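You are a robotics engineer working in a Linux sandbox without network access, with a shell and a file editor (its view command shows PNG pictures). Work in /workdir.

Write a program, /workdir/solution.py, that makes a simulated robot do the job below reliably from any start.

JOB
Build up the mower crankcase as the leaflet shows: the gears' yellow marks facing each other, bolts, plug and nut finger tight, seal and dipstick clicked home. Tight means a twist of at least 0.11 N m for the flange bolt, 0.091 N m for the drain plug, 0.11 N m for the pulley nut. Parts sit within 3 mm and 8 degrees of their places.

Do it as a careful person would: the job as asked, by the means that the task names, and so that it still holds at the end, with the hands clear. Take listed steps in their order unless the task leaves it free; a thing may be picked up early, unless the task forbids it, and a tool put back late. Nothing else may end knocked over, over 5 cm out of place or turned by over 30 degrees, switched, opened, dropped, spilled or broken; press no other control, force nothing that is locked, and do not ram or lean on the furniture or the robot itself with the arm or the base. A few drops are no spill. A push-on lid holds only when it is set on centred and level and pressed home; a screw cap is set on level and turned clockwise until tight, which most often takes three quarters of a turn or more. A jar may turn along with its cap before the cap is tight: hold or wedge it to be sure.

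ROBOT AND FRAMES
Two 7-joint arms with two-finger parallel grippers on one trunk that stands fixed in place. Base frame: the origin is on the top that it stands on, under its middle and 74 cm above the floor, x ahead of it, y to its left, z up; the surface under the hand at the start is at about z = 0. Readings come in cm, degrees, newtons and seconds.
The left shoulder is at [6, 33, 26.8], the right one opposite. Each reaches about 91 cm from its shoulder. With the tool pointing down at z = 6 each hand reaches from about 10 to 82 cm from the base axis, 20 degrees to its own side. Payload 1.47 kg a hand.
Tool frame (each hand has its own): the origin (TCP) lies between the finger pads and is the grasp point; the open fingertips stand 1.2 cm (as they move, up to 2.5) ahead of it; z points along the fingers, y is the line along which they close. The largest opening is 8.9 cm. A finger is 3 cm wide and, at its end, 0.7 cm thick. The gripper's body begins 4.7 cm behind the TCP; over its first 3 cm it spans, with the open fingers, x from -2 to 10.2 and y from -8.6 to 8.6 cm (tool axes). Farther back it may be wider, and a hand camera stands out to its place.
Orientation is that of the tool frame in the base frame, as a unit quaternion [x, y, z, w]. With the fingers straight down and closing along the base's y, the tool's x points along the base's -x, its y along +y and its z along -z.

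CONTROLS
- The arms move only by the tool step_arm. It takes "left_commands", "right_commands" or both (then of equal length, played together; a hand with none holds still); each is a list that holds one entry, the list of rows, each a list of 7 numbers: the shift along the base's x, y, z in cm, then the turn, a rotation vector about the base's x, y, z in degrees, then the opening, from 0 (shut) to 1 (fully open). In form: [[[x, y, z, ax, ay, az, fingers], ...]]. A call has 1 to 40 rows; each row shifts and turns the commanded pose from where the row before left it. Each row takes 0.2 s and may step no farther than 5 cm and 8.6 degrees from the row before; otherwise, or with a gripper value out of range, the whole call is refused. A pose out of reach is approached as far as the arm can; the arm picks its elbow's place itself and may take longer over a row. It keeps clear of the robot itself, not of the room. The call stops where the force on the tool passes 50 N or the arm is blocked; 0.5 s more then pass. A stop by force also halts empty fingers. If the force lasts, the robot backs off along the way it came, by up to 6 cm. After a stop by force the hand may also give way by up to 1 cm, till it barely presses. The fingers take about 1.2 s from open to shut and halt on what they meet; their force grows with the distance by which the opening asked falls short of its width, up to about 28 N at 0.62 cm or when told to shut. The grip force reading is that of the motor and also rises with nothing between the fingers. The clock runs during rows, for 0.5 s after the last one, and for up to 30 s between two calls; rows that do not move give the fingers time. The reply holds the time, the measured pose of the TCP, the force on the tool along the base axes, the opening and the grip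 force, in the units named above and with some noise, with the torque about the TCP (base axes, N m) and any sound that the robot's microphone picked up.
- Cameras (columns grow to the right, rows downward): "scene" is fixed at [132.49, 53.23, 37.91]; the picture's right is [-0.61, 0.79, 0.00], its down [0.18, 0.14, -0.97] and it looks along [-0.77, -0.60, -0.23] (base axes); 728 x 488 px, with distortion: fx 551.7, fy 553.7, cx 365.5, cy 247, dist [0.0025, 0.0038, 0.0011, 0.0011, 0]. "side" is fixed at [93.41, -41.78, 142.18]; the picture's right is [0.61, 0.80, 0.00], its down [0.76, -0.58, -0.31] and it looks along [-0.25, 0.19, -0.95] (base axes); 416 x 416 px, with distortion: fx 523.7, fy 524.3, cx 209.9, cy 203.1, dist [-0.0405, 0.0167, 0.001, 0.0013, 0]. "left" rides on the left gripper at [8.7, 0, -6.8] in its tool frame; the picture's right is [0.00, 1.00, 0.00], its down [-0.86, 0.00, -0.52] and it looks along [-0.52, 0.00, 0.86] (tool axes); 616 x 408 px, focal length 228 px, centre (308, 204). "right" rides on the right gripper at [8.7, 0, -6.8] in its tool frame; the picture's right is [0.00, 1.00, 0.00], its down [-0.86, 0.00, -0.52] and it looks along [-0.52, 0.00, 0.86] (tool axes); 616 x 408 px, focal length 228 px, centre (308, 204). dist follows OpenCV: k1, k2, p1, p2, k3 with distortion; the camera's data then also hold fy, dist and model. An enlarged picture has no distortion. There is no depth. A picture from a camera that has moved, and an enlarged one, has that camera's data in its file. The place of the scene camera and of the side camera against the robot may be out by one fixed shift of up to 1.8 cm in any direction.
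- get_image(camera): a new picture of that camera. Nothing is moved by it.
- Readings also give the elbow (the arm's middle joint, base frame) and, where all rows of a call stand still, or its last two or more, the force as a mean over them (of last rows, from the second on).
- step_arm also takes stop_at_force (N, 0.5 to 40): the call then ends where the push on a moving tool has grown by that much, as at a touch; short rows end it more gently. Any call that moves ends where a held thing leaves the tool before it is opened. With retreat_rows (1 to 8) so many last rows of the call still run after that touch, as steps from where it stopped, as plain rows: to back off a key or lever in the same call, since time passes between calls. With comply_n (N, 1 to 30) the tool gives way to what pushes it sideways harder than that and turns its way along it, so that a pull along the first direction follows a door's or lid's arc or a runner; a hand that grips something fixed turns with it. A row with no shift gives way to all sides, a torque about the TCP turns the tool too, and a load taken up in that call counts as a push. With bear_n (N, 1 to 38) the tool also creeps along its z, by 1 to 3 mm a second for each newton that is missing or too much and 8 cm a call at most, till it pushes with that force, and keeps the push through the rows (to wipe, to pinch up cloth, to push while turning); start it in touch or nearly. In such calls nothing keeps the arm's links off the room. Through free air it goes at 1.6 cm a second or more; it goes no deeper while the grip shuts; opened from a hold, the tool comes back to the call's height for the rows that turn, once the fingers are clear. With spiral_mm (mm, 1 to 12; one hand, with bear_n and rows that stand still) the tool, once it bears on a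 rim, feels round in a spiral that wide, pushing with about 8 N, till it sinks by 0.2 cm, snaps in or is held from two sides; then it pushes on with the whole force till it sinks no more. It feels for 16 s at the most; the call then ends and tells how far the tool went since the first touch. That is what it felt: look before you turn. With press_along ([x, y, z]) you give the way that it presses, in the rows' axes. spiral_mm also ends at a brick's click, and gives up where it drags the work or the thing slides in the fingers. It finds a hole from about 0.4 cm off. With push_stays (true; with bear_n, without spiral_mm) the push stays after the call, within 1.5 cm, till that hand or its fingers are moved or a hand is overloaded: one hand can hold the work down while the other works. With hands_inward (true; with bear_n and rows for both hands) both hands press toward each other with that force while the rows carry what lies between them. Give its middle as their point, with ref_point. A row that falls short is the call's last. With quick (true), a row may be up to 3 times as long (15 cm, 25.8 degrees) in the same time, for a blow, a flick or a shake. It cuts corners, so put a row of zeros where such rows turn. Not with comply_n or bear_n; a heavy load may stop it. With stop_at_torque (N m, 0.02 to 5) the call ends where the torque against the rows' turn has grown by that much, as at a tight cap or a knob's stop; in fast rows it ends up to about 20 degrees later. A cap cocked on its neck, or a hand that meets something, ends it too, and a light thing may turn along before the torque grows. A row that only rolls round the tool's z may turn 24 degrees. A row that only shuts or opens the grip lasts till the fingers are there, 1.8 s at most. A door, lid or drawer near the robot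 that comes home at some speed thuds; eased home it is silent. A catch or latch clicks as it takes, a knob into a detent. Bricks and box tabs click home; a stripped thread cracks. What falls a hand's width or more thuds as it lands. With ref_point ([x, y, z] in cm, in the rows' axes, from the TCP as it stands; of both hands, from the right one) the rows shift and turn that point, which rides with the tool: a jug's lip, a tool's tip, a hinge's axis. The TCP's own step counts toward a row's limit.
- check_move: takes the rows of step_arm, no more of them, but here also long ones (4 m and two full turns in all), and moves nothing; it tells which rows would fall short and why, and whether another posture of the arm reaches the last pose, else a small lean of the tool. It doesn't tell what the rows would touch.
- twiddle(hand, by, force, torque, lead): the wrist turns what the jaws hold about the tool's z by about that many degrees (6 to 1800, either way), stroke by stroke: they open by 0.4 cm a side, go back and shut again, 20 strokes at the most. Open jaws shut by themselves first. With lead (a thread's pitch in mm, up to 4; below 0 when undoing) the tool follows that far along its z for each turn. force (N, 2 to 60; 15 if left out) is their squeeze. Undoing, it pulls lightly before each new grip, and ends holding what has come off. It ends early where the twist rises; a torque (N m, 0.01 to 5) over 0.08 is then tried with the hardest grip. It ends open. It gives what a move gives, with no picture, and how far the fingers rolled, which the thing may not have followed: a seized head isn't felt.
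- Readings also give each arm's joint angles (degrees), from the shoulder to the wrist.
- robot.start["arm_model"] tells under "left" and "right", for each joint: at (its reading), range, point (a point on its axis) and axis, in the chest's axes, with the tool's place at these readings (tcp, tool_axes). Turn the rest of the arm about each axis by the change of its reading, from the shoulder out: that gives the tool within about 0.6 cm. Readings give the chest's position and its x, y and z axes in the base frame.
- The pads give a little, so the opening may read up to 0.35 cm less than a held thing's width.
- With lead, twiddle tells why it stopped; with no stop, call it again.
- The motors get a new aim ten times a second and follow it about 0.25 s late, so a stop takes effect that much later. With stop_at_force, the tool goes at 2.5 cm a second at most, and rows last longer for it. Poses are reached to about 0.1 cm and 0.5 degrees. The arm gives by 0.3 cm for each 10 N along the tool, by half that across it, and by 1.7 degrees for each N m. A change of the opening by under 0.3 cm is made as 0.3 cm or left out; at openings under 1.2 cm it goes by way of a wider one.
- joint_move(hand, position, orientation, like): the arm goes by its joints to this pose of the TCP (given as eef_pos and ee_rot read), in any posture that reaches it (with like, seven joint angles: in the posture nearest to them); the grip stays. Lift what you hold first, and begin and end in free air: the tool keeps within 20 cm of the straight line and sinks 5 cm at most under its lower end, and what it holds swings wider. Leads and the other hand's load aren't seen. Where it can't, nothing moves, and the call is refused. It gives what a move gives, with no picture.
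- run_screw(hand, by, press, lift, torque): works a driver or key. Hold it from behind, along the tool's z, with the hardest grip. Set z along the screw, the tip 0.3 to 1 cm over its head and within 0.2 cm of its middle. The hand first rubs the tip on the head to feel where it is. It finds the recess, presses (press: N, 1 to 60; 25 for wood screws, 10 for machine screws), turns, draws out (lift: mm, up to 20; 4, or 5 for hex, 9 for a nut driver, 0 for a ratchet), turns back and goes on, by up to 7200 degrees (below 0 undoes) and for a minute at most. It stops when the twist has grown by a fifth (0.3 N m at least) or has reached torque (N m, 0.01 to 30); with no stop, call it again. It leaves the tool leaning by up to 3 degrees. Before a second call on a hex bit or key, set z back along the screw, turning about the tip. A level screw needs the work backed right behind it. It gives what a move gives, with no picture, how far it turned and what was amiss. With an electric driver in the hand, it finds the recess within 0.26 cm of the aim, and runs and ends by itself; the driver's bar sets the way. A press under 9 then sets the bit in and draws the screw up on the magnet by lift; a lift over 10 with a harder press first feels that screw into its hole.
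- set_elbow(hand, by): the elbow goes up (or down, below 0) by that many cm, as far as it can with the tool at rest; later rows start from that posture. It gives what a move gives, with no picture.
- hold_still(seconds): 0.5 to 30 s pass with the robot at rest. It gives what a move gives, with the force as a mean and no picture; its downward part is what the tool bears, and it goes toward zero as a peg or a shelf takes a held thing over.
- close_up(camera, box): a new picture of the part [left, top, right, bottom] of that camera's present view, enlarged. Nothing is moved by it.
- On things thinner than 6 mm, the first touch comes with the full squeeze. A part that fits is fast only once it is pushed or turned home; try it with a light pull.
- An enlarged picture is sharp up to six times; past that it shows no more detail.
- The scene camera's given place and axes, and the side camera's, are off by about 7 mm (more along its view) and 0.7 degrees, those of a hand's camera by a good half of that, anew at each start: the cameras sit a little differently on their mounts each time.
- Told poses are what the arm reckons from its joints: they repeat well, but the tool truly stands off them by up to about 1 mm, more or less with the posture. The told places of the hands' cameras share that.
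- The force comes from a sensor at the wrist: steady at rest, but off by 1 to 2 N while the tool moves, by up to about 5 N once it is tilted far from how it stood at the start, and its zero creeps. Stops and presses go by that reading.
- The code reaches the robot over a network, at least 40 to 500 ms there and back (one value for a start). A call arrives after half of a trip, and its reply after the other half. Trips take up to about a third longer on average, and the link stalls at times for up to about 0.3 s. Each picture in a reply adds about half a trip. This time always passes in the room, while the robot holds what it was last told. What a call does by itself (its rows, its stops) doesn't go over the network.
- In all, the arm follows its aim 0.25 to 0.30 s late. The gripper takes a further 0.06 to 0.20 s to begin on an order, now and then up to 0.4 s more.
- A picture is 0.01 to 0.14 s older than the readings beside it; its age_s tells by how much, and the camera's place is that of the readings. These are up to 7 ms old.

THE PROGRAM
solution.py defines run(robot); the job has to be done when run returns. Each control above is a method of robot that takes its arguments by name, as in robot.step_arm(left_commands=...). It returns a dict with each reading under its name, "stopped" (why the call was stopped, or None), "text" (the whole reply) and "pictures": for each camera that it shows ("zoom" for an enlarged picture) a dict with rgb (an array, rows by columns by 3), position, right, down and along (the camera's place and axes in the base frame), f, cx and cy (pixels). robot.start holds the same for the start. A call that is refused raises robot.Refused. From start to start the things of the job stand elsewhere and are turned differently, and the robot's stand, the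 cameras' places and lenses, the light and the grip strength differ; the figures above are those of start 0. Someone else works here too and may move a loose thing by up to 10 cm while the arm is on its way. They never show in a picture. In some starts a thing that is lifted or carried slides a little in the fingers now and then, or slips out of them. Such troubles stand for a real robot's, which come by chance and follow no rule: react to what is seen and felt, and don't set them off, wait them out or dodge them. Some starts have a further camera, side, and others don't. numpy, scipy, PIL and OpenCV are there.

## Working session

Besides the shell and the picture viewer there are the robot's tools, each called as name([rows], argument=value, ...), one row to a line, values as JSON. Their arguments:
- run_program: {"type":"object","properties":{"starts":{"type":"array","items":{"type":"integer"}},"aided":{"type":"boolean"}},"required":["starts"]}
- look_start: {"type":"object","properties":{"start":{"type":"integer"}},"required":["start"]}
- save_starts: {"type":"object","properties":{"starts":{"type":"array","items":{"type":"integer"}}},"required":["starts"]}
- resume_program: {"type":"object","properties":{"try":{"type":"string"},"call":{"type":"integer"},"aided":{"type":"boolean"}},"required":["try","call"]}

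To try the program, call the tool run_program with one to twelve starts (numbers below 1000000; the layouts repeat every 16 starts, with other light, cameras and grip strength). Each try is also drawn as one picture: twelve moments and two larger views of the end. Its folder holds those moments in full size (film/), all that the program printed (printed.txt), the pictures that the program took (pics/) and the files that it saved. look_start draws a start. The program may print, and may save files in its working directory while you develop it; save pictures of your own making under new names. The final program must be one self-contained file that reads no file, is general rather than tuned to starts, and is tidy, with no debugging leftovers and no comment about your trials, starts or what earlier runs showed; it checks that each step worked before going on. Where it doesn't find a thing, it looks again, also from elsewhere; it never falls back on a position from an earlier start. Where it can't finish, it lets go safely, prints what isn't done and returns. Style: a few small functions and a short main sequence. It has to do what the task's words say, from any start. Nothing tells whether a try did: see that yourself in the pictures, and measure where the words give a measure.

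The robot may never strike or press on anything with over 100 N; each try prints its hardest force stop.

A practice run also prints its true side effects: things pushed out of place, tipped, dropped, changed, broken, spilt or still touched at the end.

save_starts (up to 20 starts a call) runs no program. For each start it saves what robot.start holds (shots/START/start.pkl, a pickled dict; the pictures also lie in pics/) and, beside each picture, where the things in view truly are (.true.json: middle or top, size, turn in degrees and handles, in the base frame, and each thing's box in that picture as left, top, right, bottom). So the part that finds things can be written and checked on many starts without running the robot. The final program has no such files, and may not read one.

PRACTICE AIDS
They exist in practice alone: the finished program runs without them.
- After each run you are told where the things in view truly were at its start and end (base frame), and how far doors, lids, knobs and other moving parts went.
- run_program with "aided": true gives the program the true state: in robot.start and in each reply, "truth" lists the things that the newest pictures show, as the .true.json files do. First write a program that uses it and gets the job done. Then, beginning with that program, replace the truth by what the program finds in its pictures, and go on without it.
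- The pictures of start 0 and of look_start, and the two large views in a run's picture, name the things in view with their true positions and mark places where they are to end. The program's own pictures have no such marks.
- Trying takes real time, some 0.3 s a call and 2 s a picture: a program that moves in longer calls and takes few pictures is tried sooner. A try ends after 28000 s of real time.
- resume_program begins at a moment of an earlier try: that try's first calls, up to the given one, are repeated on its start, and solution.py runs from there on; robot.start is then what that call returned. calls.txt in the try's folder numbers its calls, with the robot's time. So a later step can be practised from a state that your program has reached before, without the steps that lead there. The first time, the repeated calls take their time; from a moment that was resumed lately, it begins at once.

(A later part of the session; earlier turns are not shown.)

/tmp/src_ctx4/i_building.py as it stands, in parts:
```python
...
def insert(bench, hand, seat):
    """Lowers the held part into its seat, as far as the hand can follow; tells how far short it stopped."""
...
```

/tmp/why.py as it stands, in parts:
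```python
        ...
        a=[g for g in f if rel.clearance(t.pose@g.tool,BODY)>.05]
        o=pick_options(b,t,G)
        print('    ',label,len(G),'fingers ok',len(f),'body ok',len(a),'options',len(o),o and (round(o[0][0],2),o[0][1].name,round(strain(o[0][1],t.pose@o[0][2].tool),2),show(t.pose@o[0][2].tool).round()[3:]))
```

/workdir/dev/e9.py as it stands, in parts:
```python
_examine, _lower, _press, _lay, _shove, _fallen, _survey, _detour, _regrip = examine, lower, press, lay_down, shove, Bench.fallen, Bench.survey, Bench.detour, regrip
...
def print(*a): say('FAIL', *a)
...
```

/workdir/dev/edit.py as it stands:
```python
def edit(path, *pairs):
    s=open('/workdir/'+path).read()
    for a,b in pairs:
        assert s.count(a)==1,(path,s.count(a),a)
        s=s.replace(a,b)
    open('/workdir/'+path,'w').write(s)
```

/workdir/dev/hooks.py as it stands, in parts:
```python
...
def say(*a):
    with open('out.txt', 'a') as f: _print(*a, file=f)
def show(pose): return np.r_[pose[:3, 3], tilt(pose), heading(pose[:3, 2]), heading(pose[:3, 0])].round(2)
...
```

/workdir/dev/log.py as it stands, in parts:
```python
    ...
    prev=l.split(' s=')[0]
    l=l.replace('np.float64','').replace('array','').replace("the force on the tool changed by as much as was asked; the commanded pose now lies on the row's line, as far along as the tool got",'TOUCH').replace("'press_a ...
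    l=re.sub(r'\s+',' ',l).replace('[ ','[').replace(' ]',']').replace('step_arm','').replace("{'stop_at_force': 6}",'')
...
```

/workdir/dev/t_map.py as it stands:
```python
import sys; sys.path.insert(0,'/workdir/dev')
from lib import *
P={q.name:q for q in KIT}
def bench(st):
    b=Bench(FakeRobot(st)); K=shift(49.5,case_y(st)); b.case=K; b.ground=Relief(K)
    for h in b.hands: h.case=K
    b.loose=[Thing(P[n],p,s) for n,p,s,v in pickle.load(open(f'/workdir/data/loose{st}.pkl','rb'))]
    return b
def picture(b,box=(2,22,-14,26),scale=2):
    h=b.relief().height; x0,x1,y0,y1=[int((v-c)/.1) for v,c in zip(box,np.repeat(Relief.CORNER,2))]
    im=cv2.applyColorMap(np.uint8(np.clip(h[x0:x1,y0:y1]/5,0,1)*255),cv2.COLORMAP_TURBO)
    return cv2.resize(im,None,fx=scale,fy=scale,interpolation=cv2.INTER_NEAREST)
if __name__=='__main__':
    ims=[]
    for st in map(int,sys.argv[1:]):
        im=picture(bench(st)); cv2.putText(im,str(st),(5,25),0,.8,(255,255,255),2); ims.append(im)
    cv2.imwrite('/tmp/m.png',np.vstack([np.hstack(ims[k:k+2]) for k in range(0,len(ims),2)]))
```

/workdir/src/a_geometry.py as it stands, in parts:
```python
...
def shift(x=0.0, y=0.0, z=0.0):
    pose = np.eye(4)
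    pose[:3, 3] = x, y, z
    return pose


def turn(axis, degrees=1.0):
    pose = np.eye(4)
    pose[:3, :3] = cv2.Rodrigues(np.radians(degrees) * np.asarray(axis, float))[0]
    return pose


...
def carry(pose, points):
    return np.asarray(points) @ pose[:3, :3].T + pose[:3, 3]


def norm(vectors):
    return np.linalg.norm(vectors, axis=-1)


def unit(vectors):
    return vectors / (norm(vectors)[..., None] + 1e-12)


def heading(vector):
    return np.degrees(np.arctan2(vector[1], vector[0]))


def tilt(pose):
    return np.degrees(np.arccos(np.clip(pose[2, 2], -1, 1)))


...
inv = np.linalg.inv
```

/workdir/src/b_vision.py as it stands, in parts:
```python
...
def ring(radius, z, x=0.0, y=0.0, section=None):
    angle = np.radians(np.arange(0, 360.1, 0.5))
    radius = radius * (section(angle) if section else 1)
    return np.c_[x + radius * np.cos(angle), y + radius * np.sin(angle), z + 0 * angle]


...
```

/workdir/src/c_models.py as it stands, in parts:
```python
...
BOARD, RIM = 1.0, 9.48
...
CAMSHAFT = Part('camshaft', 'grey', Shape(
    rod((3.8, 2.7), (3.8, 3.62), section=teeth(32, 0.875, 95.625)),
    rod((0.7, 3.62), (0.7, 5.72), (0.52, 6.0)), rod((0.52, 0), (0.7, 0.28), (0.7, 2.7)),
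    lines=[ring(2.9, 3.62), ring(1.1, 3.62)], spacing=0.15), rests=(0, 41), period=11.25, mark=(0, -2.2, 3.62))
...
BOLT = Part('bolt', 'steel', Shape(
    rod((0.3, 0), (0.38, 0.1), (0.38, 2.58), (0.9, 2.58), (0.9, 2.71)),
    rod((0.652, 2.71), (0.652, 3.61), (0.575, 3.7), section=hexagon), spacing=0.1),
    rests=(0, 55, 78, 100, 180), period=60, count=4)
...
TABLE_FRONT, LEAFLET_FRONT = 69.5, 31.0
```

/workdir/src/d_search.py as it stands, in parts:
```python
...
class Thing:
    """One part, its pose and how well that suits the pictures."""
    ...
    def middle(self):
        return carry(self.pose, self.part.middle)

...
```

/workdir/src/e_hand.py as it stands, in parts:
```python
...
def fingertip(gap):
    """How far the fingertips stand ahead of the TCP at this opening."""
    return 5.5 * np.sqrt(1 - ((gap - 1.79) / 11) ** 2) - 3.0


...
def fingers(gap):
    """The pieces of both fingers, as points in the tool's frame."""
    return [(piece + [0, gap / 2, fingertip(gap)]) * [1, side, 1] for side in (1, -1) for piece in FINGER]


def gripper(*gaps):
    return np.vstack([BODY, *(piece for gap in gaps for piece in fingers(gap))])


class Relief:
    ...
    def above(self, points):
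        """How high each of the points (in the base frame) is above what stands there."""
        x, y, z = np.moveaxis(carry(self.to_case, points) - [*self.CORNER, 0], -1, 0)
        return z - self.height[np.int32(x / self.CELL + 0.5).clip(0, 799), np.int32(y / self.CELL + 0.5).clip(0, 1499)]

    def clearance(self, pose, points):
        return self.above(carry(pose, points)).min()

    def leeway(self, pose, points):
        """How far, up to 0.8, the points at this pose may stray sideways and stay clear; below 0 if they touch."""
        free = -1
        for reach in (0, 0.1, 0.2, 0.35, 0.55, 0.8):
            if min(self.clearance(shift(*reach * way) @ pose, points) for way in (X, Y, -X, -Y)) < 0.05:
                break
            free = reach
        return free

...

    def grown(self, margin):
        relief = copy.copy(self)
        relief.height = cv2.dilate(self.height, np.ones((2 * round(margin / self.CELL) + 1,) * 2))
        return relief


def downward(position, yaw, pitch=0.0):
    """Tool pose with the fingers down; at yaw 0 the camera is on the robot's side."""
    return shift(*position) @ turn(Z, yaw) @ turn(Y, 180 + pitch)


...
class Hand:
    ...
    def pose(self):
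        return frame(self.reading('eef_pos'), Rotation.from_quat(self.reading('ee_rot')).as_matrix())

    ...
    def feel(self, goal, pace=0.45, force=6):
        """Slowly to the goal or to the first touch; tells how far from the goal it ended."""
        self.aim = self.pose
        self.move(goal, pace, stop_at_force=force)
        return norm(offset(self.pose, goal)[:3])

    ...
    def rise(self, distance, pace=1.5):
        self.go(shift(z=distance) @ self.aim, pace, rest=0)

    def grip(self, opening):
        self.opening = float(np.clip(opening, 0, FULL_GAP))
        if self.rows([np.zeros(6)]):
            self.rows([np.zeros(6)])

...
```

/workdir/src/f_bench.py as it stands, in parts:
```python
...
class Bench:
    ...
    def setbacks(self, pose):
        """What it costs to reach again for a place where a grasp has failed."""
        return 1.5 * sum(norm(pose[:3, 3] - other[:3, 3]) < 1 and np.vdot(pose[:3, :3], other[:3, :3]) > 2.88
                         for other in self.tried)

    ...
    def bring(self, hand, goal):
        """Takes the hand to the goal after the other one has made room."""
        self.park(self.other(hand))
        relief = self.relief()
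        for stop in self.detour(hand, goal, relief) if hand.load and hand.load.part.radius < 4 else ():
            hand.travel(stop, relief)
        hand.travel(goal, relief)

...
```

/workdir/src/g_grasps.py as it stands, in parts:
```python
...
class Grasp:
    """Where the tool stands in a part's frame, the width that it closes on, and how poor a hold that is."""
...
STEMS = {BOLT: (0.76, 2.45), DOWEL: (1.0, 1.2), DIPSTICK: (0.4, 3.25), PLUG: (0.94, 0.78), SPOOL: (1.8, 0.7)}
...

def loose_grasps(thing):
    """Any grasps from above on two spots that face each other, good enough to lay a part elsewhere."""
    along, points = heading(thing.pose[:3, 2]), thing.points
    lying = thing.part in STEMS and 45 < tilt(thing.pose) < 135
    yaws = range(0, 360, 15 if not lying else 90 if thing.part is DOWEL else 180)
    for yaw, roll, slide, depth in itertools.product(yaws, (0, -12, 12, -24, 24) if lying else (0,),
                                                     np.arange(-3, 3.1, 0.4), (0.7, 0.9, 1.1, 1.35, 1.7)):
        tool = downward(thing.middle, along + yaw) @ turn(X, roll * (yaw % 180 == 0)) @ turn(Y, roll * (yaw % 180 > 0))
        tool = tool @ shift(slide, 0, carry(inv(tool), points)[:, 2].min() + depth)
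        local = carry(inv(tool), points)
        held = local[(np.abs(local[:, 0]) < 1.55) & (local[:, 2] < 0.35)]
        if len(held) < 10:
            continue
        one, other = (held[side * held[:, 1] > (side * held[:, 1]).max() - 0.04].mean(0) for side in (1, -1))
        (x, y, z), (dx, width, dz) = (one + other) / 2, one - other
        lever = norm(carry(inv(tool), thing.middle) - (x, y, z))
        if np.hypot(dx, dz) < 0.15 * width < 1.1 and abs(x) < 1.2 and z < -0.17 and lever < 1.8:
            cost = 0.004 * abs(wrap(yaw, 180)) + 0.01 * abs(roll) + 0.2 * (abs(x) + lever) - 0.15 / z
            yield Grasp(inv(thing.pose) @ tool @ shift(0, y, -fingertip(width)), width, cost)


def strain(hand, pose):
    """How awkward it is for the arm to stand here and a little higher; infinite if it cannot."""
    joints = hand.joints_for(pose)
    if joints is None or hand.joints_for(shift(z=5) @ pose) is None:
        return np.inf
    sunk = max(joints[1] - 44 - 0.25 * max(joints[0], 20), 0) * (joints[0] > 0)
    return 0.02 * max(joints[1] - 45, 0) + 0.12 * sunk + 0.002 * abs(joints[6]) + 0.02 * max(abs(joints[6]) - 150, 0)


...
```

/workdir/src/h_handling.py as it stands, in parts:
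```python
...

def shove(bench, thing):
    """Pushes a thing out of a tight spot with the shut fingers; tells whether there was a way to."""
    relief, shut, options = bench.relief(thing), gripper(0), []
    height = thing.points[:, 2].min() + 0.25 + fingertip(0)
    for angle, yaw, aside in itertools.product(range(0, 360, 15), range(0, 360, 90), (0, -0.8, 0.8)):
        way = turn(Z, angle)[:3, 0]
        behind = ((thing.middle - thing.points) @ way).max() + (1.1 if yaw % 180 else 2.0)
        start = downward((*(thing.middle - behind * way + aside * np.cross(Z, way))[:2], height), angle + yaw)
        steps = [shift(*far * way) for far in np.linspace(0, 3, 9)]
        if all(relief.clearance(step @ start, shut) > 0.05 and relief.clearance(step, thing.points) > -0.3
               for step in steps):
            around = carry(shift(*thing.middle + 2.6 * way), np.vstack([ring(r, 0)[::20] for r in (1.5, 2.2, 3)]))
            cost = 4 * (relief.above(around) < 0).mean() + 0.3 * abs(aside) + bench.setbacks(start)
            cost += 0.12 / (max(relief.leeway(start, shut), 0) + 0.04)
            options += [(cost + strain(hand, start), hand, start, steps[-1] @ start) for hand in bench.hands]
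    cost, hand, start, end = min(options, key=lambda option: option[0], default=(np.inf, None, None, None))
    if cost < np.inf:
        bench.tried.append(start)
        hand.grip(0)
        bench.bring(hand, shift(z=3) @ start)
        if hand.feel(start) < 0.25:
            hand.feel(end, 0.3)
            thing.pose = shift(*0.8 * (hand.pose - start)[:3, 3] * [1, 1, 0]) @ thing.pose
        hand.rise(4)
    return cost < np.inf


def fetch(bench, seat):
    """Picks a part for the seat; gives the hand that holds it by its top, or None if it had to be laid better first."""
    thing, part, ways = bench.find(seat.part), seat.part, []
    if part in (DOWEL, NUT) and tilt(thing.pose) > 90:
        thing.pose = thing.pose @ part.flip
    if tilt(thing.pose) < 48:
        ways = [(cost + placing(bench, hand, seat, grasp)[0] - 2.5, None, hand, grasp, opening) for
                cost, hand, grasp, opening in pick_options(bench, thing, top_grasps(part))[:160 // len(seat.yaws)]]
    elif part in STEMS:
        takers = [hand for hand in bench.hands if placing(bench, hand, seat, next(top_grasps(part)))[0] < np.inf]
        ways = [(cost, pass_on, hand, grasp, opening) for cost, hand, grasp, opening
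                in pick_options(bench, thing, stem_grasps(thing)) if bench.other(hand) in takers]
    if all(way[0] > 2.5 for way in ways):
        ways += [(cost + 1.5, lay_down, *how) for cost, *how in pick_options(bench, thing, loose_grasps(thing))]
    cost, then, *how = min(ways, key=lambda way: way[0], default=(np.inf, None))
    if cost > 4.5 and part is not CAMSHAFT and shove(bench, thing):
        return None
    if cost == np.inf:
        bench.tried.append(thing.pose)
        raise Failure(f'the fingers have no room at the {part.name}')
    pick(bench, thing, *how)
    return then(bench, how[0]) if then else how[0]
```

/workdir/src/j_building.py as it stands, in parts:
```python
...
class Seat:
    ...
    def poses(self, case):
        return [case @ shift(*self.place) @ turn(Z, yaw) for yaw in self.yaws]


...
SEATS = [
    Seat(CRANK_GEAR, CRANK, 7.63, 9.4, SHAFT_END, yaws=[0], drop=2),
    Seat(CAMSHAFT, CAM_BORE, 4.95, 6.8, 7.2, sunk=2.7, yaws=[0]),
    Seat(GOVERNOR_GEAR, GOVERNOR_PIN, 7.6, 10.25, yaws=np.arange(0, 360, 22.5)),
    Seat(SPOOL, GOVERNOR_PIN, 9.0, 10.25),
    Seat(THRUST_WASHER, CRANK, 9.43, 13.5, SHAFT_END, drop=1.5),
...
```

View /tmp/m.png

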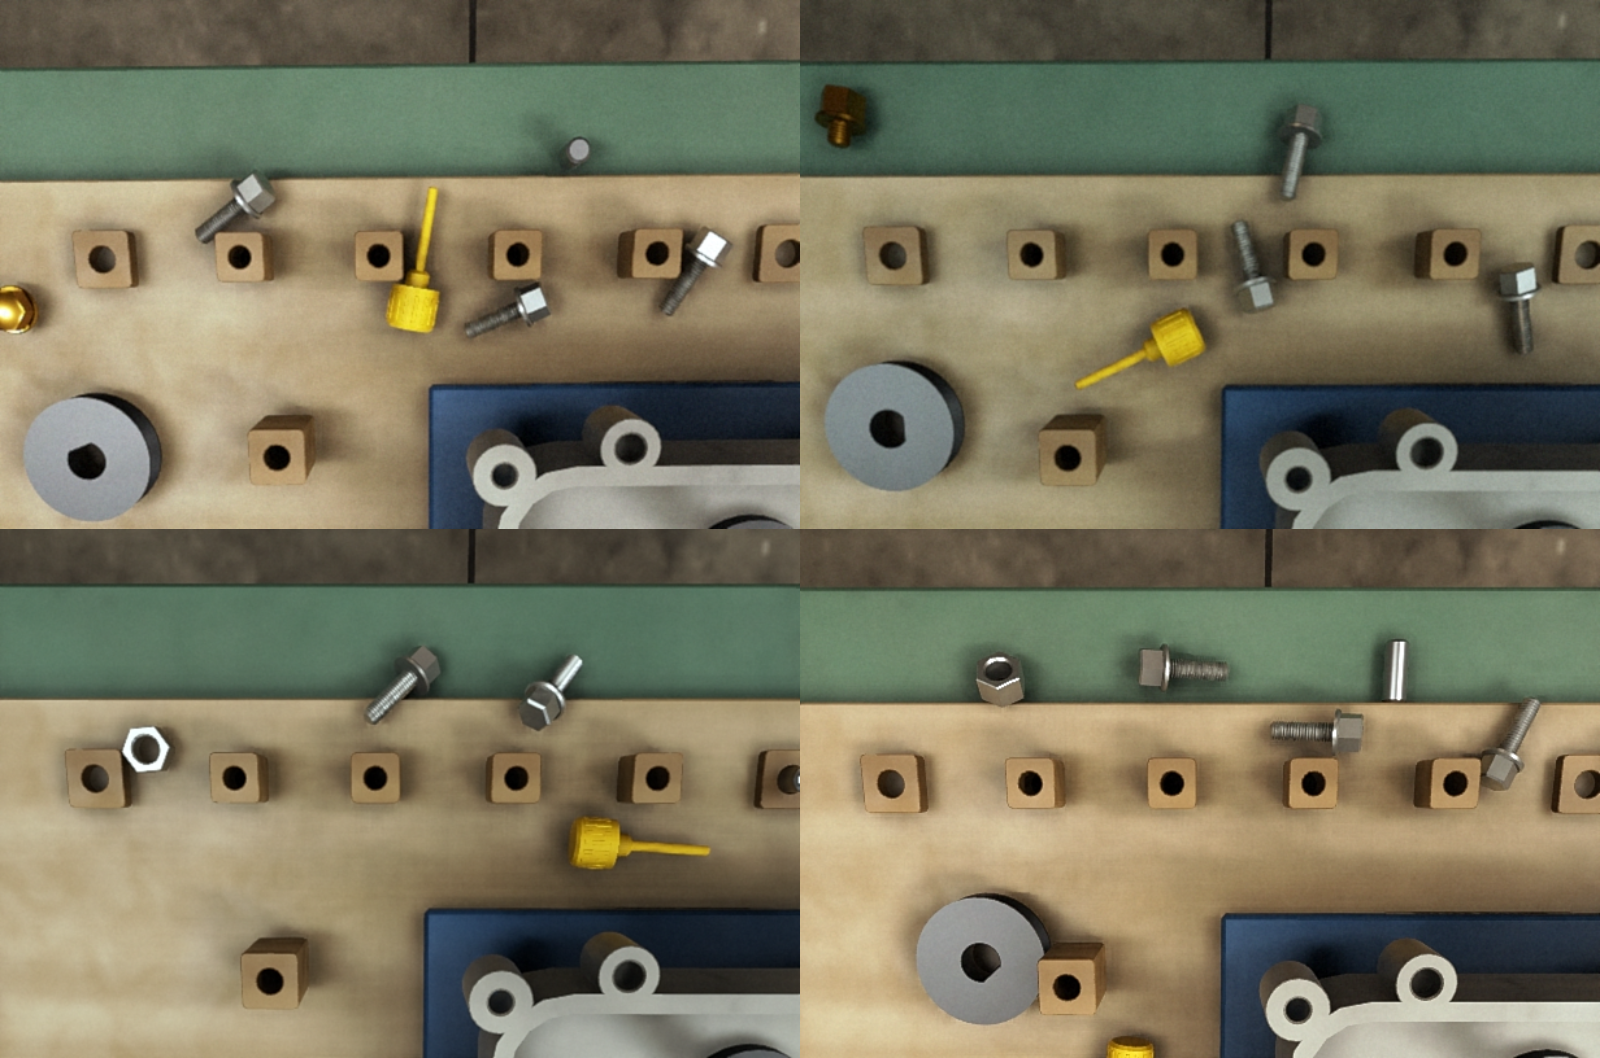

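```bash
cd /workdir && python3 - <<'E'
import sys; sys.path.insert(0,'dev')
from edit import edit
s=open('src/g_grasps.py').read()
a=s.index('def loose_grasps'); b=s.index('def strain')
s=s[:a]+'''def pinch(thing, tool):
    """The grasp that pads with their tips at this pose would get on two spots that face each other, or None."""
    local = carry(inv(tool), thing.points)
    held = local[(np.abs(local[:, 0]) < 1.55) & (local[:, 2] < 0.35)]
    if len(held) < 10:
        return None
    one, other = (held[side * held[:, 1] > (side * held[:, 1]).max() - 0.04].mean(0) for side in (1, -1))
    (x, y, z), (dx, width, dz) = (one + other) / 2, one - other
    lever = norm(carry(inv(tool), thing.middle) - (x, y, z))
    if not (np.hypot(dx, dz) < 0.15 * width < 1.1 and abs(x) < 1.1 and z < -0.17 and lever < 1.8):
        return None
    cost = 0.01 * (180 - tilt(tool)) + 0.2 * (abs(x) + lever) - 0.15 / z + 2 * np.hypot(dx, dz) / width
    return Grasp(inv(thing.pose) @ tool @ shift(0, y, -fingertip(width)), width, cost)


def loose_grasps(thing):
    """Any grasps from above that are good enough to lay a part elsewhere; a lying pin is taken across or endwise."""
    lying = thing.part in STEMS and 45 < tilt(thing.pose) < 135
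    for yaw, roll, pitch in itertools.product(range(0, 360, 90 if lying else 15),
                                              (0, -12, 12, -24, 24) if lying else (0,), (0, -15, 15, -30, 30)):
        tool = downward(thing.middle, heading(thing.pose[:3, 2]) + yaw, pitch) @ turn(X, roll)
        near, far = np.percentile(carry(inv(tool), thing.points)[:, 2], (0, 100))
        for slide, depth in itertools.product(np.arange(-2.8, 2.9, 0.4), np.arange(near + 0.7, far, 0.25)[:5]):
            yield from filter(None, [pinch(thing, tool @ shift(slide, 0, depth))])


'''+s[b:]
open('src/g_grasps.py','w').write(s)
edit('src/e_hand.py',("""        free = -1
        for reach in (0, 0.1, 0.2, 0.35, 0.55, 0.8):
            if min(self.clearance(shift(*reach * way) @ pose, points) for way in (X, Y, -X, -Y)) < 0.05:
""","""        free, points = -1, carry(pose, points)
        for reach in (0, 0.1, 0.2, 0.35, 0.55, 0.8):
            if any(self.above(points + reach * way).min() < 0.05 for way in (X, Y, -X, -Y)):
"""),("""    def grown(self, margin):
        relief = copy.copy(self)
        relief.height = cv2.dilate(self.height, np.ones((2 * round(margin / self.CELL) + 1,) * 2))
        return relief
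""","""    def crowding(self, point):
        \"\"\"How much the ground round a point is broken by steps and walled in by tall things.\"\"\"
        *near, far = (-self.above(ring(radius, 0, *point[:2])[::15]) for radius in (1, 1.7, 2.4, 3.1, 6.5))
        return (np.abs(near - np.median(near)) > 0.4).mean() + 0.6 * (far > point[2] + 4).mean()

    def grown(self, margin):
        \"\"\"A copy in which everything is wider by this margin, or narrower if it is below 0.\"\"\"
        relief, kernel = copy.copy(self), np.ones((2 * round(abs(margin) / self.CELL) + 1,) * 2)
        relief.height = (cv2.dilate if margin > 0 else cv2.erode)(self.height, kernel)
        return relief
"""))
s=open('src/h_handling.py').read()
a=s.index('def shove'); b=s.index('def fetch')
s=s[:a]+'''def stances(bench, thing):
    """Poses of the shut fingers just behind a thing, each with the way to push and how far off its middle that is."""
    lowest, top = np.percentile(thing.points[:, 2], (0, 100))
    leaning = np.cross(Z, unit((thing.middle - bench.case[:3, 3]) * [1, 1, 0]))
    for angle, yaw, lean, height, aside in itertools.product(
            range(0, 360, 15), range(0, 360, 90), (0, 15, 30), {lowest, max(lowest, BOARD)}, (0, -0.7, 0.7, -1.4, 1.4)):
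        track = shift(*thing.middle[:2]) @ turn(Z, angle)
        tool = turn(Z, -angle) @ turn(leaning, lean) @ downward((0, 0, 0), angle + yaw)
        tips = carry(tool, np.vstack(fingers(0)))
        step = np.array([0, aside, height + 0.2]) - tips[tips[:, 2] < tips[:, 2].min() + 0.9].mean(0) * Y - tips.min(0) * Z
        tips, points = (tips + step)[tips[:, 2] + step[2] < top], carry(inv(track), thing.points)
        left, right = np.percentile(tips[:, 1], (0, 100)) if len(tips) else (0, 0)
        outside = np.abs(points[:, 1] - (left + right) / 2) - (right - left) / 2
        if (points[outside < -0.3, 2] > height + 0.5).any():
            step[0] = points[outside < 0.3, 0].min() - tips[:, 0].max() - 0.35
            yield track @ shift(*step) @ tool, track[:3, 0], max(left, -right, 0)


def shoves(bench, thing):
    """Ways to push a thing to where it has more room, but not towards the table's edge: cost, hand, start, end."""
    relief, shut = bench.relief(thing), gripper(0)
    loose, crowding = relief.grown(-0.3), relief.crowding(thing.middle)
    for start, way, lever in stances(bench, thing):
        room, ends = relief.leeway(start, shut), []
        for far in np.arange(0.5, 5.1, 0.5) if room >= 0 else ():
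            moved = thing.points + (far - 0.35) * way
            if (relief.clearance(shift(*far * way) @ start, shut) < 0.05 or loose.above(moved).min() < -0.3
                    or way[0] > 0.01 and moved[:, 0].max() > TABLE_FRONT - 2):
                break
            ends += [(relief.crowding(thing.middle + (far - 0.35) * way) + 0.02 * far, far)] * (far > 1.2)
        for hand in bench.hands if ends else ():
            cost = 8 * (min(ends)[0] - crowding) + lever + 0.12 / (room + 0.04) + 0.01 * (180 - tilt(start))
            yield cost + bench.setbacks(start) + strain(hand, start), hand, start, shift(*min(ends)[1] * way) @ start


def shove(bench, thing, hand, start, end):
    bench.tried.append(start)
    hand.grip(0)
    bench.bring(hand, shift(z=3) @ start)
    if hand.feel(start) < 0.25:
        hand.feel(end, 0.25)
        thing.pose = shift(*0.7 * (hand.pose - start)[:3, 3] * [1, 1, 0]) @ thing.pose
    hand.rise(4)


'''+s[b:]
s=s.replace('''    if cost > 4.5 and part is not CAMSHAFT and shove(bench, thing):
        return None
''','''    if cost > 4.5 and part is not CAMSHAFT:
        trouble, *push = min(shoves(bench, thing), key=lambda way: way[0], default=(np.inf,))
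        if trouble + 4.5 < cost:
            return shove(bench, thing, *push)
''')
open('src/h_handling.py','w').write(s)
edit('dev/e9.py',("""def shove(bench, thing):
    say(' SHOVE', thing.part.name, show(thing.pose)); r = _shove(bench, thing); say(' SHOVED', r, show(thing.pose)); return r""",
"""def shove(bench, thing, hand, start, end):
    say(' SHOVE', thing.part.name, show(thing.pose), 'tool', show(start), 'by', (end - start)[:2, 3]); _shove(bench, thing, hand, start, end); say(' SHOVED', show(thing.pose))"""))
E
cat >> /tmp/why.py <<'E'
    t0=time.process_time(); S=sorted(shoves(b,t),key=lambda w:w[0])
    print('     shoves',len(S),S and (round(S[0][0],2),S[0][1].name,show(inv(b.case)@S[0][2]).round(1),(S[0][3]-S[0][2])[:2,3].round(1)),'crowding',round(rel.crowding(t.middle),2),'cpu',round(time.process_time()-t0,1))
E
sed -i "s/o=pick_options(b,t,G)/t0=time.process_time(); o=pick_options(b,t,G); label+=f' cpu {time.process_time()-t0:.1f}'/; s/show(t.pose@o\[0\]\[2\].tool).round()\[3:\]/round(o[0][2].width,2),show(t.pose@o[0][2].tool).round()[3:]/" /tmp/why.py; time python3 /tmp/why.py | sed 's/np.float64//g'
```

```text
1 dipstick (10, 2) base [59.7 12.1  2. ] top heading 86
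     stem cpu 0.1 150 fingers ok 0 body ok 0 options 0 []
     loose cpu 1.4 680 fingers ok 160 body ok 53 options 29 ((0.81), 'left', (0.03), (5.8), array([165., 176.,  -4.]))Traceback (most recent call last):
  File "/tmp/why.py", line 15, in <module>
    t0=time.process_time(); S=sorted(shoves(b,t),key=lambda w:w[0])
                              ~~~~~~^^^^^^^^^^^^^^^^^^^^^^^^^^^^^^^
  File "/workdir/src/h_handling.py", line 184, in shoves
    ends += [(relief.crowding(thing.middle + (far - 0.35) * way) + 0.02 * far, far)] * (far > 1.2)
            ~~~~~~~~~~~~~~~~~~~~~~~~~~~~~~~~~~~~~~~~~~~~~~~~~~~~~~~~~~~~~~~~~~~~~~~~~^~~~~~~~~~~~~
TypeError: can't multiply sequence by non-int of type 'numpy.bool'

real	0m3.331s
user	0m3.302s
sys	0m0.167s
```

```bash
cd /workdir && python3 - <<'E'
import sys; sys.path.insert(0,'dev')
from edit import edit
edit('src/h_handling.py',("""            ends += [(relief.crowding(thing.middle + (far - 0.35) * way) + 0.02 * far, far)] * (far > 1.2)
        for hand in bench.hands if ends else ():
            cost = 8 * (min(ends)[0] - crowding) + lever + 0.12 / (room + 0.04) + 0.01 * (180 - tilt(start))
            yield cost + bench.setbacks(start) + strain(hand, start), hand, start, shift(*min(ends)[1] * way) @ start
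""","""            ends.append((relief.crowding(thing.middle + (far - 0.35) * way) + 0.02 * far, far))
        for hand in bench.hands if ends[2:] else ():
            after, far = min(ends[2:])
            cost = 8 * (after - crowding) + lever + 0.12 / (room + 0.04) + 0.01 * (180 - tilt(start))
            yield cost + bench.setbacks(start) + strain(hand, start), hand, start, shift(*far * way) @ start
"""))
E
time python3 /tmp/why.py | sed 's/np.float64//g'
```

```text
1 dipstick (10, 2) base [59.7 12.1  2. ] top heading 86
     stem cpu 0.1 150 fingers ok 0 body ok 0 options 0 []
     loose cpu 1.4 680 fingers ok 160 body ok 53 options 29 ((0.81), 'left', (0.03), (5.8), array([165., 176.,  -4.]))
     shoves 320 ((0.13), 'left', array([  10. ,   -2.2,    3.9,  165. , -168.3,  -15.8]), array([0.6, 2.4])) crowding 0.3 cpu 4.3
5 bolt (10.4, 7.7) base [59.9  7.7  1.8] top heading -66
     stem cpu 0.2 150 fingers ok 0 body ok 0 options 0 []
     loose cpu 1.1 1212 fingers ok 0 body ok 0 options 0 []
     shoves 52 ((0.43), 'left', array([  10. ,    4.4,    4. ,  165. , -143.5,   -1. ]), array([0. , 1.5])) crowding 0.29 cpu 1.3
5 bolt (12, 0) base [61.5  0.   1.7] top heading -30
     stem cpu 0.1 150 fingers ok 0 body ok 0 options 0 []
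     loose cpu 1.1 1178 fingers ok 0 body ok 0 options 0 []
     shoves 274 ((0.69), 'right', array([ 15.5,  -1.7,   3.6, 180. , 165. , -15. ]), array([-1.4,  0.4])) crowding 0.26 cpu 5.8
12 bolt (10.6, -1.4) base [60.1  8.6  1.8] top heading 15
     stem cpu 0.1 150 fingers ok 27 body ok 0 options 0 []
     loose cpu 1.1 1218 fingers ok 4 body ok 0 options 0 []
     shoves 262 ((0.69), 'left', array([ 10.2,  -3.8,   3.9, 165. , 172.4,   0.3]), array([0. , 1.5])) crowding 0.24 cpu 3.3
12 bolt (12.3, 9.9) base [61.8 19.9  1.8] top heading -164
     stem cpu 0.2 150 fingers ok 0 body ok 0 options 0 []
     loose cpu 1.3 1218 fingers ok 0 body ok 0 options 0 []
     shoves 150 ((0.35), 'left', array([ 16.1,  10.6,   3.7, 180. , 180. ,  -0. ]), array([-2.,  0.])) crowding 0.21 cpu 2.4
2 bolt (17.3, 12.7) base [66.8 17.7  0.7] top heading 89
     stem cpu 0.2 150 fingers ok 3 body ok 3 options 0 []
     loose cpu 1.4 1264 fingers ok 14 body ok 13 options 13 ((0.94), 'left', (0.05), (3.78), array([180., 174.,  -1.]))
     shoves 986 ((0.41), 'left', array([ 18.7,  15.6,   3.6, 180. , 180. ,  -0. ]), array([ 0. , -1.5])) crowding 0.22 cpu 14.1
6 bolt (10.8, 9.3) base [60.3 19.3  1.7] top heading -2
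     stem cpu 0.2 150 fingers ok 38 body ok 2 options 2 ((4.79), 'left', (0.53), 0.76, array([ 158., -112.,  172.]))
     loose cpu 1.3 1210 fingers ok 8 body ok 0 options 0 []
     shoves 144 ((0.43), 'left', array([   9.7,    7.6,    3.9,  165. , -139.4,   -1. ]), array([0. , 1.5])) crowding 0.19 cpu 3.3
15 bolt (5.3, 14.5) base [54.8  4.5  1.8] top heading -170
     stem cpu 0.1 150 fingers ok 2 body ok 0 options 0 []
     loose cpu 1.6 1178 fingers ok 42 body ok 20 options 38 ((0.75), 'right', (0.12), (3.79), array([180., -73., 100.]))
     shoves 430 ((0.03), 'right', array([  1.9,  13.8,   3.7, 180. , -90. ,  90. ]), array([4., 0.])) crowding 0.15 cpu 3.9
15 bolt (13.8, 3.8) base [63.3 -6.2  1.7] top heading 116
     stem cpu 0.2 150 fingers ok 0 body ok 0 options 0 []
     loose cpu 1.1 1212 fingers ok 0 body ok 0 options 0 []
     shoves 72 ((1.4), 'right', array([ 10.5,   4.5,   3.6, 180. , 180. ,  -0. ]), array([1.5, 0. ])) crowding 0.26 cpu 4.7
12 nut (16.8, 37.9) base [66.3 47.9  1. ] top heading -4
     loose cpu 0.3 286 fingers ok 2 body ok 2 options 0 []
     top cpu 0.1 18 fingers ok 4 body ok 2 options 0 []
     shoves 864 ((-1.36), 'left', array([ 18.2,  36. ,   3.6, 180. , 180. ,  -0. ]), array([0., 5.])) crowding 0.35 cpu 13.7
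real	1m20.010s
user	1m19.470s
sys	0m0.220s
```

```bash
cd /workdir && cat > /tmp/why2.py <<'E'
import sys; sys.path.insert(0,'/workdir/dev')
from t_map import *
exec(open('/workdir/src/j_building.py').read())
def built(b,n): b.built=[Thing(s.part,s.poses(b.case)[0]) for s in SEATS[:n]]
for st,name,near,n in ((12,'bolt',(10.6,-1.4),10),(6,'bolt',(10.8,9.3),10),(12,'nut',(16.8,37.9),19)):
    b=bench(st); built(b,n); b.loose=[t for t in b.loose if t.part not in [s.part for s in SEATS[:n]] or t.part is BOLT]
    t=min((t for t in b.loose if t.part.name==name),key=lambda t:norm(carry(inv(b.case),t.middle)[:2]-near))
    rel=b.relief(t); print(st,name,t.points[:,2].min(),t.points[:,2].max())
    G=[g for g in loose_grasps(t) if tilt(t.pose@g.tool)>(179 if name=='bolt' else 160)]
    for g in G[:40]:
        T=t.pose@g.tool; pts=gripper(g.width+.5,g.width); a=rel.above(carry(T,pts)); k=a.argmin()
        print(show(inv(b.case)@T).round(1),round(g.width,2),round(g.cost,2),'clear',round(a[k],2),pts[k].round(1),carry(inv(b.case)@T,pts[k]).round(1))
E
python3 /tmp/why2.py
```

```text
12 bolt 1.0136607944883176 2.7998796194616493
[  12.1   -1.     4.1  180.    15.6 -164.7] 1.78 0.94 clear -7.25 [12.   2.6 -5.8] [-0.1 -1.7  9.9]
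[  12.1   -1.     3.8  180.    15.6 -164.7] 1.78 0.72 clear -7.5 [12.   2.6 -5.8] [-0.1 -1.7  9.6]
[  12.1   -1.     3.6  180.    15.6 -164.7] 1.78 0.63 clear -7.75 [12.   2.6 -5.8] [-0.1 -1.7  9.4]
[  11.7   -1.1    4.1  180.    15.6 -164.7] 1.78 0.86 clear -7.25 [11.1  2.6 -5.8] [ 0.3 -1.5  9.9]
[  11.7   -1.1    3.8  180.    15.6 -164.7] 1.78 0.64 clear -7.5 [11.1  2.6 -5.8] [ 0.3 -1.5  9.6]
[  11.7   -1.1    3.6  180.    15.6 -164.7] 1.78 0.55 clear -7.75 [11.1  2.6 -5.8] [ 0.3 -1.5  9.4]
[  11.4   -1.2    4.1  180.    15.6 -164.7] 1.78 0.78 clear -7.25 [11.1  2.6 -5.8] [-0.  -1.6  9.9]
[  11.4   -1.2    3.8  180.    15.6 -164.7] 1.78 0.56 clear -7.5 [11.1  2.6 -5.8] [-0.  -1.6  9.6]
[  11.4   -1.2    3.6  180.    15.6 -164.7] 1.78 0.47 clear -7.75 [11.1  2.6 -5.8] [-0.  -1.6  9.4]
[  11.    -1.3    4.1  180.    15.6 -164.7] 1.78 0.85 clear -7.25 [10.2  2.6 -5.8] [ 0.4 -1.5  9.9]
[  11.    -1.3    3.8  180.    15.6 -164.7] 1.78 0.63 clear -7.5 [10.2  2.6 -5.8] [ 0.4 -1.5  9.6]
[  11.    -1.3    3.6  180.    15.6 -164.7] 1.78 0.54 clear -7.75 [10.2  2.6 -5.8] [ 0.4 -1.5  9.4]
[  10.6   -1.4    4.1  180.    15.6 -164.7] 1.78 0.93 clear -7.25 [10.2  2.6 -5.8] [ 0.1 -1.6  9.9]
[  10.6   -1.4    3.8  180.    15.6 -164.7] 1.78 0.71 clear -7.5 [10.2  2.6 -5.8] [ 0.1 -1.6  9.6]
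[  10.6   -1.4    3.6  180.    15.6 -164.7] 1.78 0.62 clear -7.75 [10.2  2.6 -5.8] [ 0.1 -1.6  9.4]
[   9.4   -1.7    3.8  180.    15.6 -164.7] 0.73 1.05 clear -7.53 [ 9.3  2.6 -5.8] [-0.2 -1.7  9.6]
[   9.4   -1.7    3.6  180.    15.6 -164.7] 0.73 0.69 clear -7.78 [ 9.3  2.6 -5.8] [-0.2 -1.7  9.4]
[   9.    -1.8    3.8  180.    15.6 -164.7] 0.73 1.32 clear -7.53 [ 8.4  2.6 -5.8] [ 0.2 -1.5  9.6]
[   9.    -1.8    3.6  180.    15.6 -164.7] 0.73 0.8 clear -7.78 [ 8.4  2.6 -5.8] [ 0.2 -1.5  9.4]
[   8.7   -1.9    3.6  180.    15.6 -164.7] 0.73 0.91 clear -7.78 [ 8.4  2.6 -5.8] [-0.1 -1.7  9.4]
[   8.3   -2.     3.6  180.    15.6 -164.7] 0.73 1.03 clear -10.2 [1.2 1.3 2.5] [ 6.7 -1.1  1.1]
[ 10.4  -0.6   3.8 180.  109.6 -74.7] 3.78 0.86 clear -6.03 [-1.5  3.6 -1.5] [ 6.5 -0.1  5.2]
[ 10.4  -0.6   3.5 180.  109.6 -74.7] 3.78 0.55 clear -6.28 [-1.5  3.6 -1.5] [ 6.5 -0.1  5. ]
[ 10.5  -1.    3.8 180.  109.6 -74.7] 3.78 0.78 clear -6.03 [-1.5  3.6 -1.5] [ 6.6 -0.5  5.2]
[ 10.5  -1.    3.5 180.  109.6 -74.7] 3.78 0.47 clear -6.28 [-1.5  3.6 -1.5] [ 6.6 -0.5  5. ]
[ 10.6  -1.4   3.8 180.  109.6 -74.7] 3.78 0.72 clear -5.98 [-0.9  3.8 -1.5] [ 6.7 -1.5  5.3]
[ 10.6  -1.4   3.5 180.  109.6 -74.7] 3.78 0.4 clear -6.23 [-0.9  3.8 -1.5] [ 6.7 -1.5  5.1]
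[ 10.7  -1.8   3.8 180.  109.6 -74.7] 3.78 0.8 clear -5.98 [-1.5  3.8 -1.5] [ 6.6 -1.4  5.3]
[ 10.7  -1.8   3.5 180.  109.6 -74.7] 3.78 0.48 clear -6.23 [-1.5  3.8 -1.5] [ 6.6 -1.4  5.1]
[ 10.8  -2.2   3.8 180.  109.6 -74.7] 3.78 0.88 clear -5.98 [-1.5  3.8 -1.5] [ 6.7 -1.7  5.3]
[ 10.8  -2.2   3.5 180.  109.6 -74.7] 3.78 0.56 clear -6.23 [-1.5  3.8 -1.5] [ 6.7 -1.7  5.1]
[   8.3   -2.     3.6  180.  -164.8   15.3] 0.73 1.03 clear -10.2 [-1.2 -1.3  2.5] [ 6.7 -1.1  1.1]
[   8.7   -1.9    3.6  180.  -164.8   15.3] 0.73 0.91 clear -6.3 [-1.5 -1.8 -1.4] [ 6.7 -0.6  5. ]
[   9.    -1.8    3.8  180.  -164.8   15.3] 0.73 1.32 clear -4.75 [-1.5 -3.4 -2.7] [6.7 1.  6.5]
[   9.    -1.8    3.6  180.  -164.8   15.3] 0.73 0.8 clear -5.0 [-1.5 -3.4 -2.7] [6.7 1.  6.3]
[   9.4   -1.7    3.8  180.  -164.8   15.3] 0.73 1.05 clear -4.75 [-1.5 -4.  -2.7] [6.9 1.7 6.5]
[   9.4   -1.7    3.6  180.  -164.8   15.3] 0.73 0.69 clear -5.0 [-1.5 -4.  -2.7] [6.9 1.7 6.3]
[  10.6   -1.4    4.1  180.  -164.8   15.3] 1.78 0.93 clear -2.58 [-2.3 -5.3 -4.6] [7.  3.1 8.7]
[  10.6   -1.4    3.8  180.  -164.8   15.3] 1.78 0.71 clear -2.83 [-2.3 -5.3 -4.6] [7.  3.1 8.4]
[  10.6   -1.4    3.6  180.  -164.8   15.3] 1.78 0.62 clear -3.08 [-2.3 -5.3 -4.6] [7.  3.1 8.2]
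6 bolt 0.9867864229609584 2.771019132802302
[ 12.4   9.2   4.1 180.   38.1 178.4] 1.78 0.9 clear -1.98 [-1.2 -0.9  2.5] [13.6  8.3  1.6]
[ 12.4   9.2   3.8 180.   38.1 178.4] 1.78 0.68 clear -2.23 [-1.2 -0.9  2.5] [13.6  8.3  1.3]
[ 12.4   9.2   3.6 180.   38.1 178.4] 1.78 0.6 clear -2.48 [-1.2 -0.9  2.5] [13.6  8.3  1.1]
[ 12.    9.2   4.1 180.   38.1 178.4] 1.78 0.82 clear -1.98 [-1.2 -0.9  2.5] [13.2  8.3  1.6]
[ 12.    9.2   3.8 180.   38.1 178.4] 1.78 0.6 clear -2.23 [-1.2 -0.9  2.5] [13.2  8.3  1.3]
[ 12.    9.2   3.6 180.   38.1 178.4] 1.78 0.52 clear -2.48 [-1.2 -0.9  2.5] [13.2  8.3  1.1]
[ 11.6   9.2   4.1 180.   38.1 178.4] 1.78 0.74 clear -1.98 [-1.2 -0.9  2.5] [12.8  8.3  1.6]
[ 11.6   9.2   3.8 180.   38.1 178.4] 1.78 0.52 clear -2.23 [-1.2 -0.9  2.5] [12.8  8.3  1.3]
[ 11.6   9.2   3.6 180.   38.1 178.4] 1.78 0.44 clear -2.48 [-1.2 -0.9  2.5] [12.8  8.3  1.1]
[ 11.2   9.3   4.1 180.   38.1 178.4] 1.78 0.81 clear -1.98 [-1.2 -0.9  2.5] [12.4  8.3  1.6]
[ 11.2   9.3   3.8 180.   38.1 178.4] 1.78 0.59 clear -2.23 [-1.2 -0.9  2.5] [12.4  8.3  1.3]
[ 11.2   9.3   3.6 180.   38.1 178.4] 1.78 0.51 clear -2.48 [-1.2 -0.9  2.5] [12.4  8.3  1.1]
[ 10.8   9.3   4.1 180.   38.1 178.4] 1.78 0.89 clear -2.61 [ 3.6 -5.3 -4.6] [7.1 4.1 8.7]
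[ 10.8   9.3   3.8 180.   38.1 178.4] 1.78 0.67 clear -2.86 [ 3.6 -5.3 -4.6] [7.1 4.1 8.4]
[ 10.8   9.3   3.6 180.   38.1 178.4] 1.78 0.59 clear -3.11 [ 3.6 -5.3 -4.6] [7.1 4.1 8.2]
[  9.6   9.3   3.8 180.   38.1 178.4] 0.73 1.0 clear -2.88 [ 2.9 -5.3 -4.6] [6.6 4.1 8.4]
[  9.6   9.3   3.5 180.   38.1 178.4] 0.73 0.65 clear -3.13 [ 2.9 -5.3 -4.6] [6.6 4.1 8.1]
[  9.2   9.3   3.8 180.   38.1 178.4] 0.73 1.26 clear -2.88 [ 2.1 -5.3 -4.6] [6.9 4.1 8.4]
[  9.2   9.3   3.5 180.   38.1 178.4] 0.73 0.77 clear -3.13 [ 2.1 -5.3 -4.6] [6.9 4.1 8.1]
[  8.8   9.3   3.5 180.   38.1 178.4] 0.73 0.88 clear -3.13 [ 2.1 -5.3 -4.6] [6.5 4.1 8.1]
[  8.4   9.3   3.5 180.   38.1 178.4] 0.73 0.99 clear -5.03 [ 1.5 -4.  -2.7] [6.8 5.4 6.3]
[ 10.9  10.1   3.7 180.   78.8 -91.6] 3.78 0.85 clear -4.76 [ 0.9  5.3 -2.8] [5.5 9.3 6.5]
[ 10.9  10.1   3.5 180.   78.8 -91.6] 3.78 0.54 clear -5.01 [ 0.9  5.3 -2.8] [5.5 9.3 6.3]
[ 10.8   9.7   3.7 180.   78.8 -91.6] 3.78 0.77 clear -4.76 [ 0.3  5.3 -2.8] [5.6 9.5 6.5]
[ 10.8   9.7   3.5 180.   78.8 -91.6] 3.78 0.46 clear -5.01 [ 0.3  5.3 -2.8] [5.6 9.5 6.3]
[ 10.8   9.3   3.7 180.   78.8 -91.6] 3.78 0.71 clear -4.76 [ 0.3  5.3 -2.8] [5.5 9.1 6.5]
[ 10.8   9.3   3.5 180.   78.8 -91.6] 3.78 0.4 clear -5.01 [ 0.3  5.3 -2.8] [5.5 9.1 6.3]
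[ 10.8   8.9   3.7 180.   78.8 -91.6] 3.78 0.79 clear -4.76 [-0.3  5.3 -2.8] [5.5 9.3 6.5]
[ 10.8   8.9   3.5 180.   78.8 -91.6] 3.78 0.48 clear -5.01 [-0.3  5.3 -2.8] [5.5 9.3 6.3]
[ 10.8   8.5   3.7 180.   78.8 -91.6] 3.78 0.87 clear -4.76 [-0.9  5.3 -2.8] [5.6 9.5 6.5]
[ 10.8   8.5   3.5 180.   78.8 -91.6] 3.78 0.56 clear -5.01 [-0.9  5.3 -2.8] [5.6 9.5 6.3]
[  8.4   9.3   3.5 180.  137.   -1.6] 0.73 0.99 clear -5.03 [-1.5  4.  -2.7] [6.8 5.4 6.3]
[  8.8   9.3   3.5 180.  137.   -1.6] 0.73 0.88 clear -3.13 [-2.3  2.3 -4.6] [6.4 7.1 8.1]
[  9.2   9.3   3.8 180.  137.   -1.6] 0.73 1.26 clear -2.88 [-2.3  3.8 -4.6] [6.8 5.6 8.4]
[  9.2   9.3   3.5 180.  137.   -1.6] 0.73 0.77 clear -3.13 [-2.3  3.8 -4.6] [6.8 5.6 8.1]
[  9.6   9.3   3.8 180.  137.   -1.6] 0.73 1.0 clear -1.08 [-2.3  5.3 -4.6] [7.2 4.1 8.4]
[  9.6   9.3   3.5 180.  137.   -1.6] 0.73 0.65 clear -1.33 [-2.3  5.3 -4.6] [7.2 4.1 8.1]
[ 10.8   9.3   4.1 180.  137.   -1.6] 1.78 0.89 clear -1.98 [1.2 0.9 2.5] [12.   8.3  1.6]
[ 10.8   9.3   3.8 180.  137.   -1.6] 1.78 0.67 clear -2.23 [1.2 0.9 2.5] [12.   8.3  1.3]
[ 10.8   9.3   3.6 180.  137.   -1.6] 1.78 0.59 clear -2.48 [1.2 0.9 2.5] [12.   8.3  1.1]
12 nut 0.010692633652440442 2.060349979122287
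[  17.4   38.4    3.4  180.    39.6 -138.7] 2.18 1.18 clear -0.14 [0.4 1.6 2.5] [16.  39.3  0.9]
[  17.4   38.4    3.1  180.    39.6 -138.7] 2.18 0.68 clear -0.39 [0.4 1.6 2.5] [16.  39.3  0.6]
[  17.4   38.4    2.9  180.    39.6 -138.7] 2.18 0.54 clear -0.64 [0.4 1.6 2.5] [16.  39.3  0.4]
[  17.1   38.2    3.4  180.    39.6 -138.7] 2.18 1.1 clear -0.14 [-0.1  1.8  2.5] [16.  39.6  0.9]
[  17.1   38.2    3.1  180.    39.6 -138.7] 2.18 0.6 clear -0.39 [-0.1  1.8  2.5] [16.  39.6  0.6]
[  17.1   38.2    2.9  180.    39.6 -138.7] 2.18 0.46 clear -0.64 [-0.1  1.8  2.5] [16.  39.6  0.4]
[  16.8   37.9    3.4  180.    39.6 -138.7] 2.18 1.02 clear -0.14 [-0.4  1.8  2.5] [15.9 39.5  0.9]
[  16.8   37.9    3.1  180.    39.6 -138.7] 2.18 0.52 clear -0.39 [-0.4  1.8  2.5] [15.9 39.5  0.6]
[  16.8   37.9    2.9  180.    39.6 -138.7] 2.18 0.38 clear -0.64 [-0.4  1.8  2.5] [15.9 39.5  0.4]
[  16.5   37.7    3.4  180.    39.6 -138.7] 2.18 1.1 clear -0.14 [-1.   1.8  2.5] [16.  39.6  0.9]
[  16.5   37.7    3.1  180.    39.6 -138.7] 2.18 0.6 clear -0.39 [-1.   1.8  2.5] [16.  39.6  0.6]
[  16.5   37.7    2.9  180.    39.6 -138.7] 2.18 0.46 clear -0.64 [-1.   1.8  2.5] [16.  39.6  0.4]
[  16.2   37.4    3.4  180.    39.6 -138.7] 2.18 1.18 clear -0.14 [ 1.2 -1.1  2.5] [15.9 35.7  0.9]
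[  16.2   37.4    3.1  180.    39.6 -138.7] 2.18 0.68 clear -0.39 [ 1.2 -1.1  2.5] [15.9 35.7  0.6]
[  16.2   37.4    2.9  180.    39.6 -138.7] 2.18 0.54 clear -0.64 [ 1.2 -1.1  2.5] [15.9 35.7  0.4]
[  16.9   38.1    3.3  165.    41.3 -138.7] 2.18 0.87 clear -0.45 [1.2 1.1 2.5] [15.8 38.5  0.6]
[  17.    38.1    3.   165.    41.3 -138.7] 2.18 0.71 clear -0.69 [1.2 1.1 2.5] [15.8 38.6  0.3]
[  16.6   37.8    3.2  165.    41.3 -138.7] 2.18 0.79 clear -0.55 [1.2 1.1 2.5] [15.5 38.3  0.5]
[  16.7   37.9    2.9  165.    41.3 -138.7] 2.18 0.63 clear -0.79 [1.2 1.1 2.5] [15.6 38.3  0.2]
[  16.4   37.6    3.1  165.    41.3 -138.7] 2.18 0.71 clear -0.65 [1.2 1.1 2.5] [15.2 38.   0.3]
[  16.4   37.6    2.8  165.    41.3 -138.7] 2.18 0.55 clear -0.89 [1.2 1.1 2.5] [15.3 38.   0.1]
[  16.1   37.3    3.   165.    41.3 -138.7] 2.18 0.79 clear -0.76 [1.2 1.1 2.5] [14.9 37.8  0.2]
[  16.1   37.3    2.7  165.    41.3 -138.7] 2.18 0.63 clear -1.0 [1.2 1.1 2.5] [15.  37.8  0. ]
[  15.8   37.     2.9  165.    41.3 -138.7] 2.18 0.87 clear -0.86 [1.2 1.1 2.5] [14.6 37.5  0.1]
[  15.8   37.1    2.6  165.    41.3 -138.7] 2.18 0.71 clear -1.1 [1.2 1.1 2.5] [14.7 37.5 -0.1]
[  17.8   38.8    3.   165.  -138.7 -138.7] 2.18 0.99 clear -0.48 [-0.1  2.   2.5] [16.  40.   0.5]
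[  17.7   38.8    2.7  165.  -138.7 -138.7] 2.18 0.75 clear -0.72 [-0.1  2.   2.5] [16.  40.   0.3]
[  17.7   38.7    2.5  165.  -138.7 -138.7] 2.18 0.66 clear -0.96 [-0.1  2.   2.5] [15.9 39.9  0. ]
[  17.5   38.5    3.1  165.  -138.7 -138.7] 2.18 0.91 clear -0.44 [-0.4  2.   2.5] [16.  39.9  0.6]
[  17.4   38.5    2.8  165.  -138.7 -138.7] 2.18 0.67 clear -0.69 [-0.4  2.   2.5] [15.9 39.9  0.3]
[  17.4   38.5    2.6  165.  -138.7 -138.7] 2.18 0.58 clear -0.94 [-0.4  1.8  2.5] [16.  39.6  0.1]
[  17.2   38.3    3.2  165.  -138.7 -138.7] 2.18 0.83 clear -0.43 [-0.7  1.8  2.5] [16.  39.7  0.6]
[  17.1   38.3    2.9  165.  -138.7 -138.7] 2.18 0.59 clear -0.73 [-1.   2.   2.5] [16.  40.   0.3]
[  17.1   38.2    2.7  165.  -138.7 -138.7] 2.18 0.5 clear -0.97 [-1.   2.   2.5] [16.  39.9  0. ]
[  16.9   38.     3.3  165.  -138.7 -138.7] 2.18 0.91 clear -0.45 [-1.2  2.   2.5] [16.  39.9  0.5]
[  16.9   38.     3.   165.  -138.7 -138.7] 2.18 0.67 clear -0.69 [-1.2  2.   2.5] [15.9 39.9  0.3]
[  16.8   38.     2.8  165.  -138.7 -138.7] 2.18 0.58 clear -0.95 [-1.2  1.8  2.5] [16.  39.7  0.1]
[  16.6   37.8    3.4  165.  -138.7 -138.7] 2.18 0.99 clear -0.36 [-1.2  1.6  2.5] [16.  39.3  0.6]
[  16.6   37.7    3.1  165.  -138.7 -138.7] 2.18 0.75 clear -0.6 [-1.2  1.6  2.5] [16.  39.3  0.4]
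[  16.5   37.7    2.9  165.  -138.7 -138.7] 2.18 0.66 clear -0.85 [-1.2  1.6  2.5] [15.9 39.2  0.2]
```

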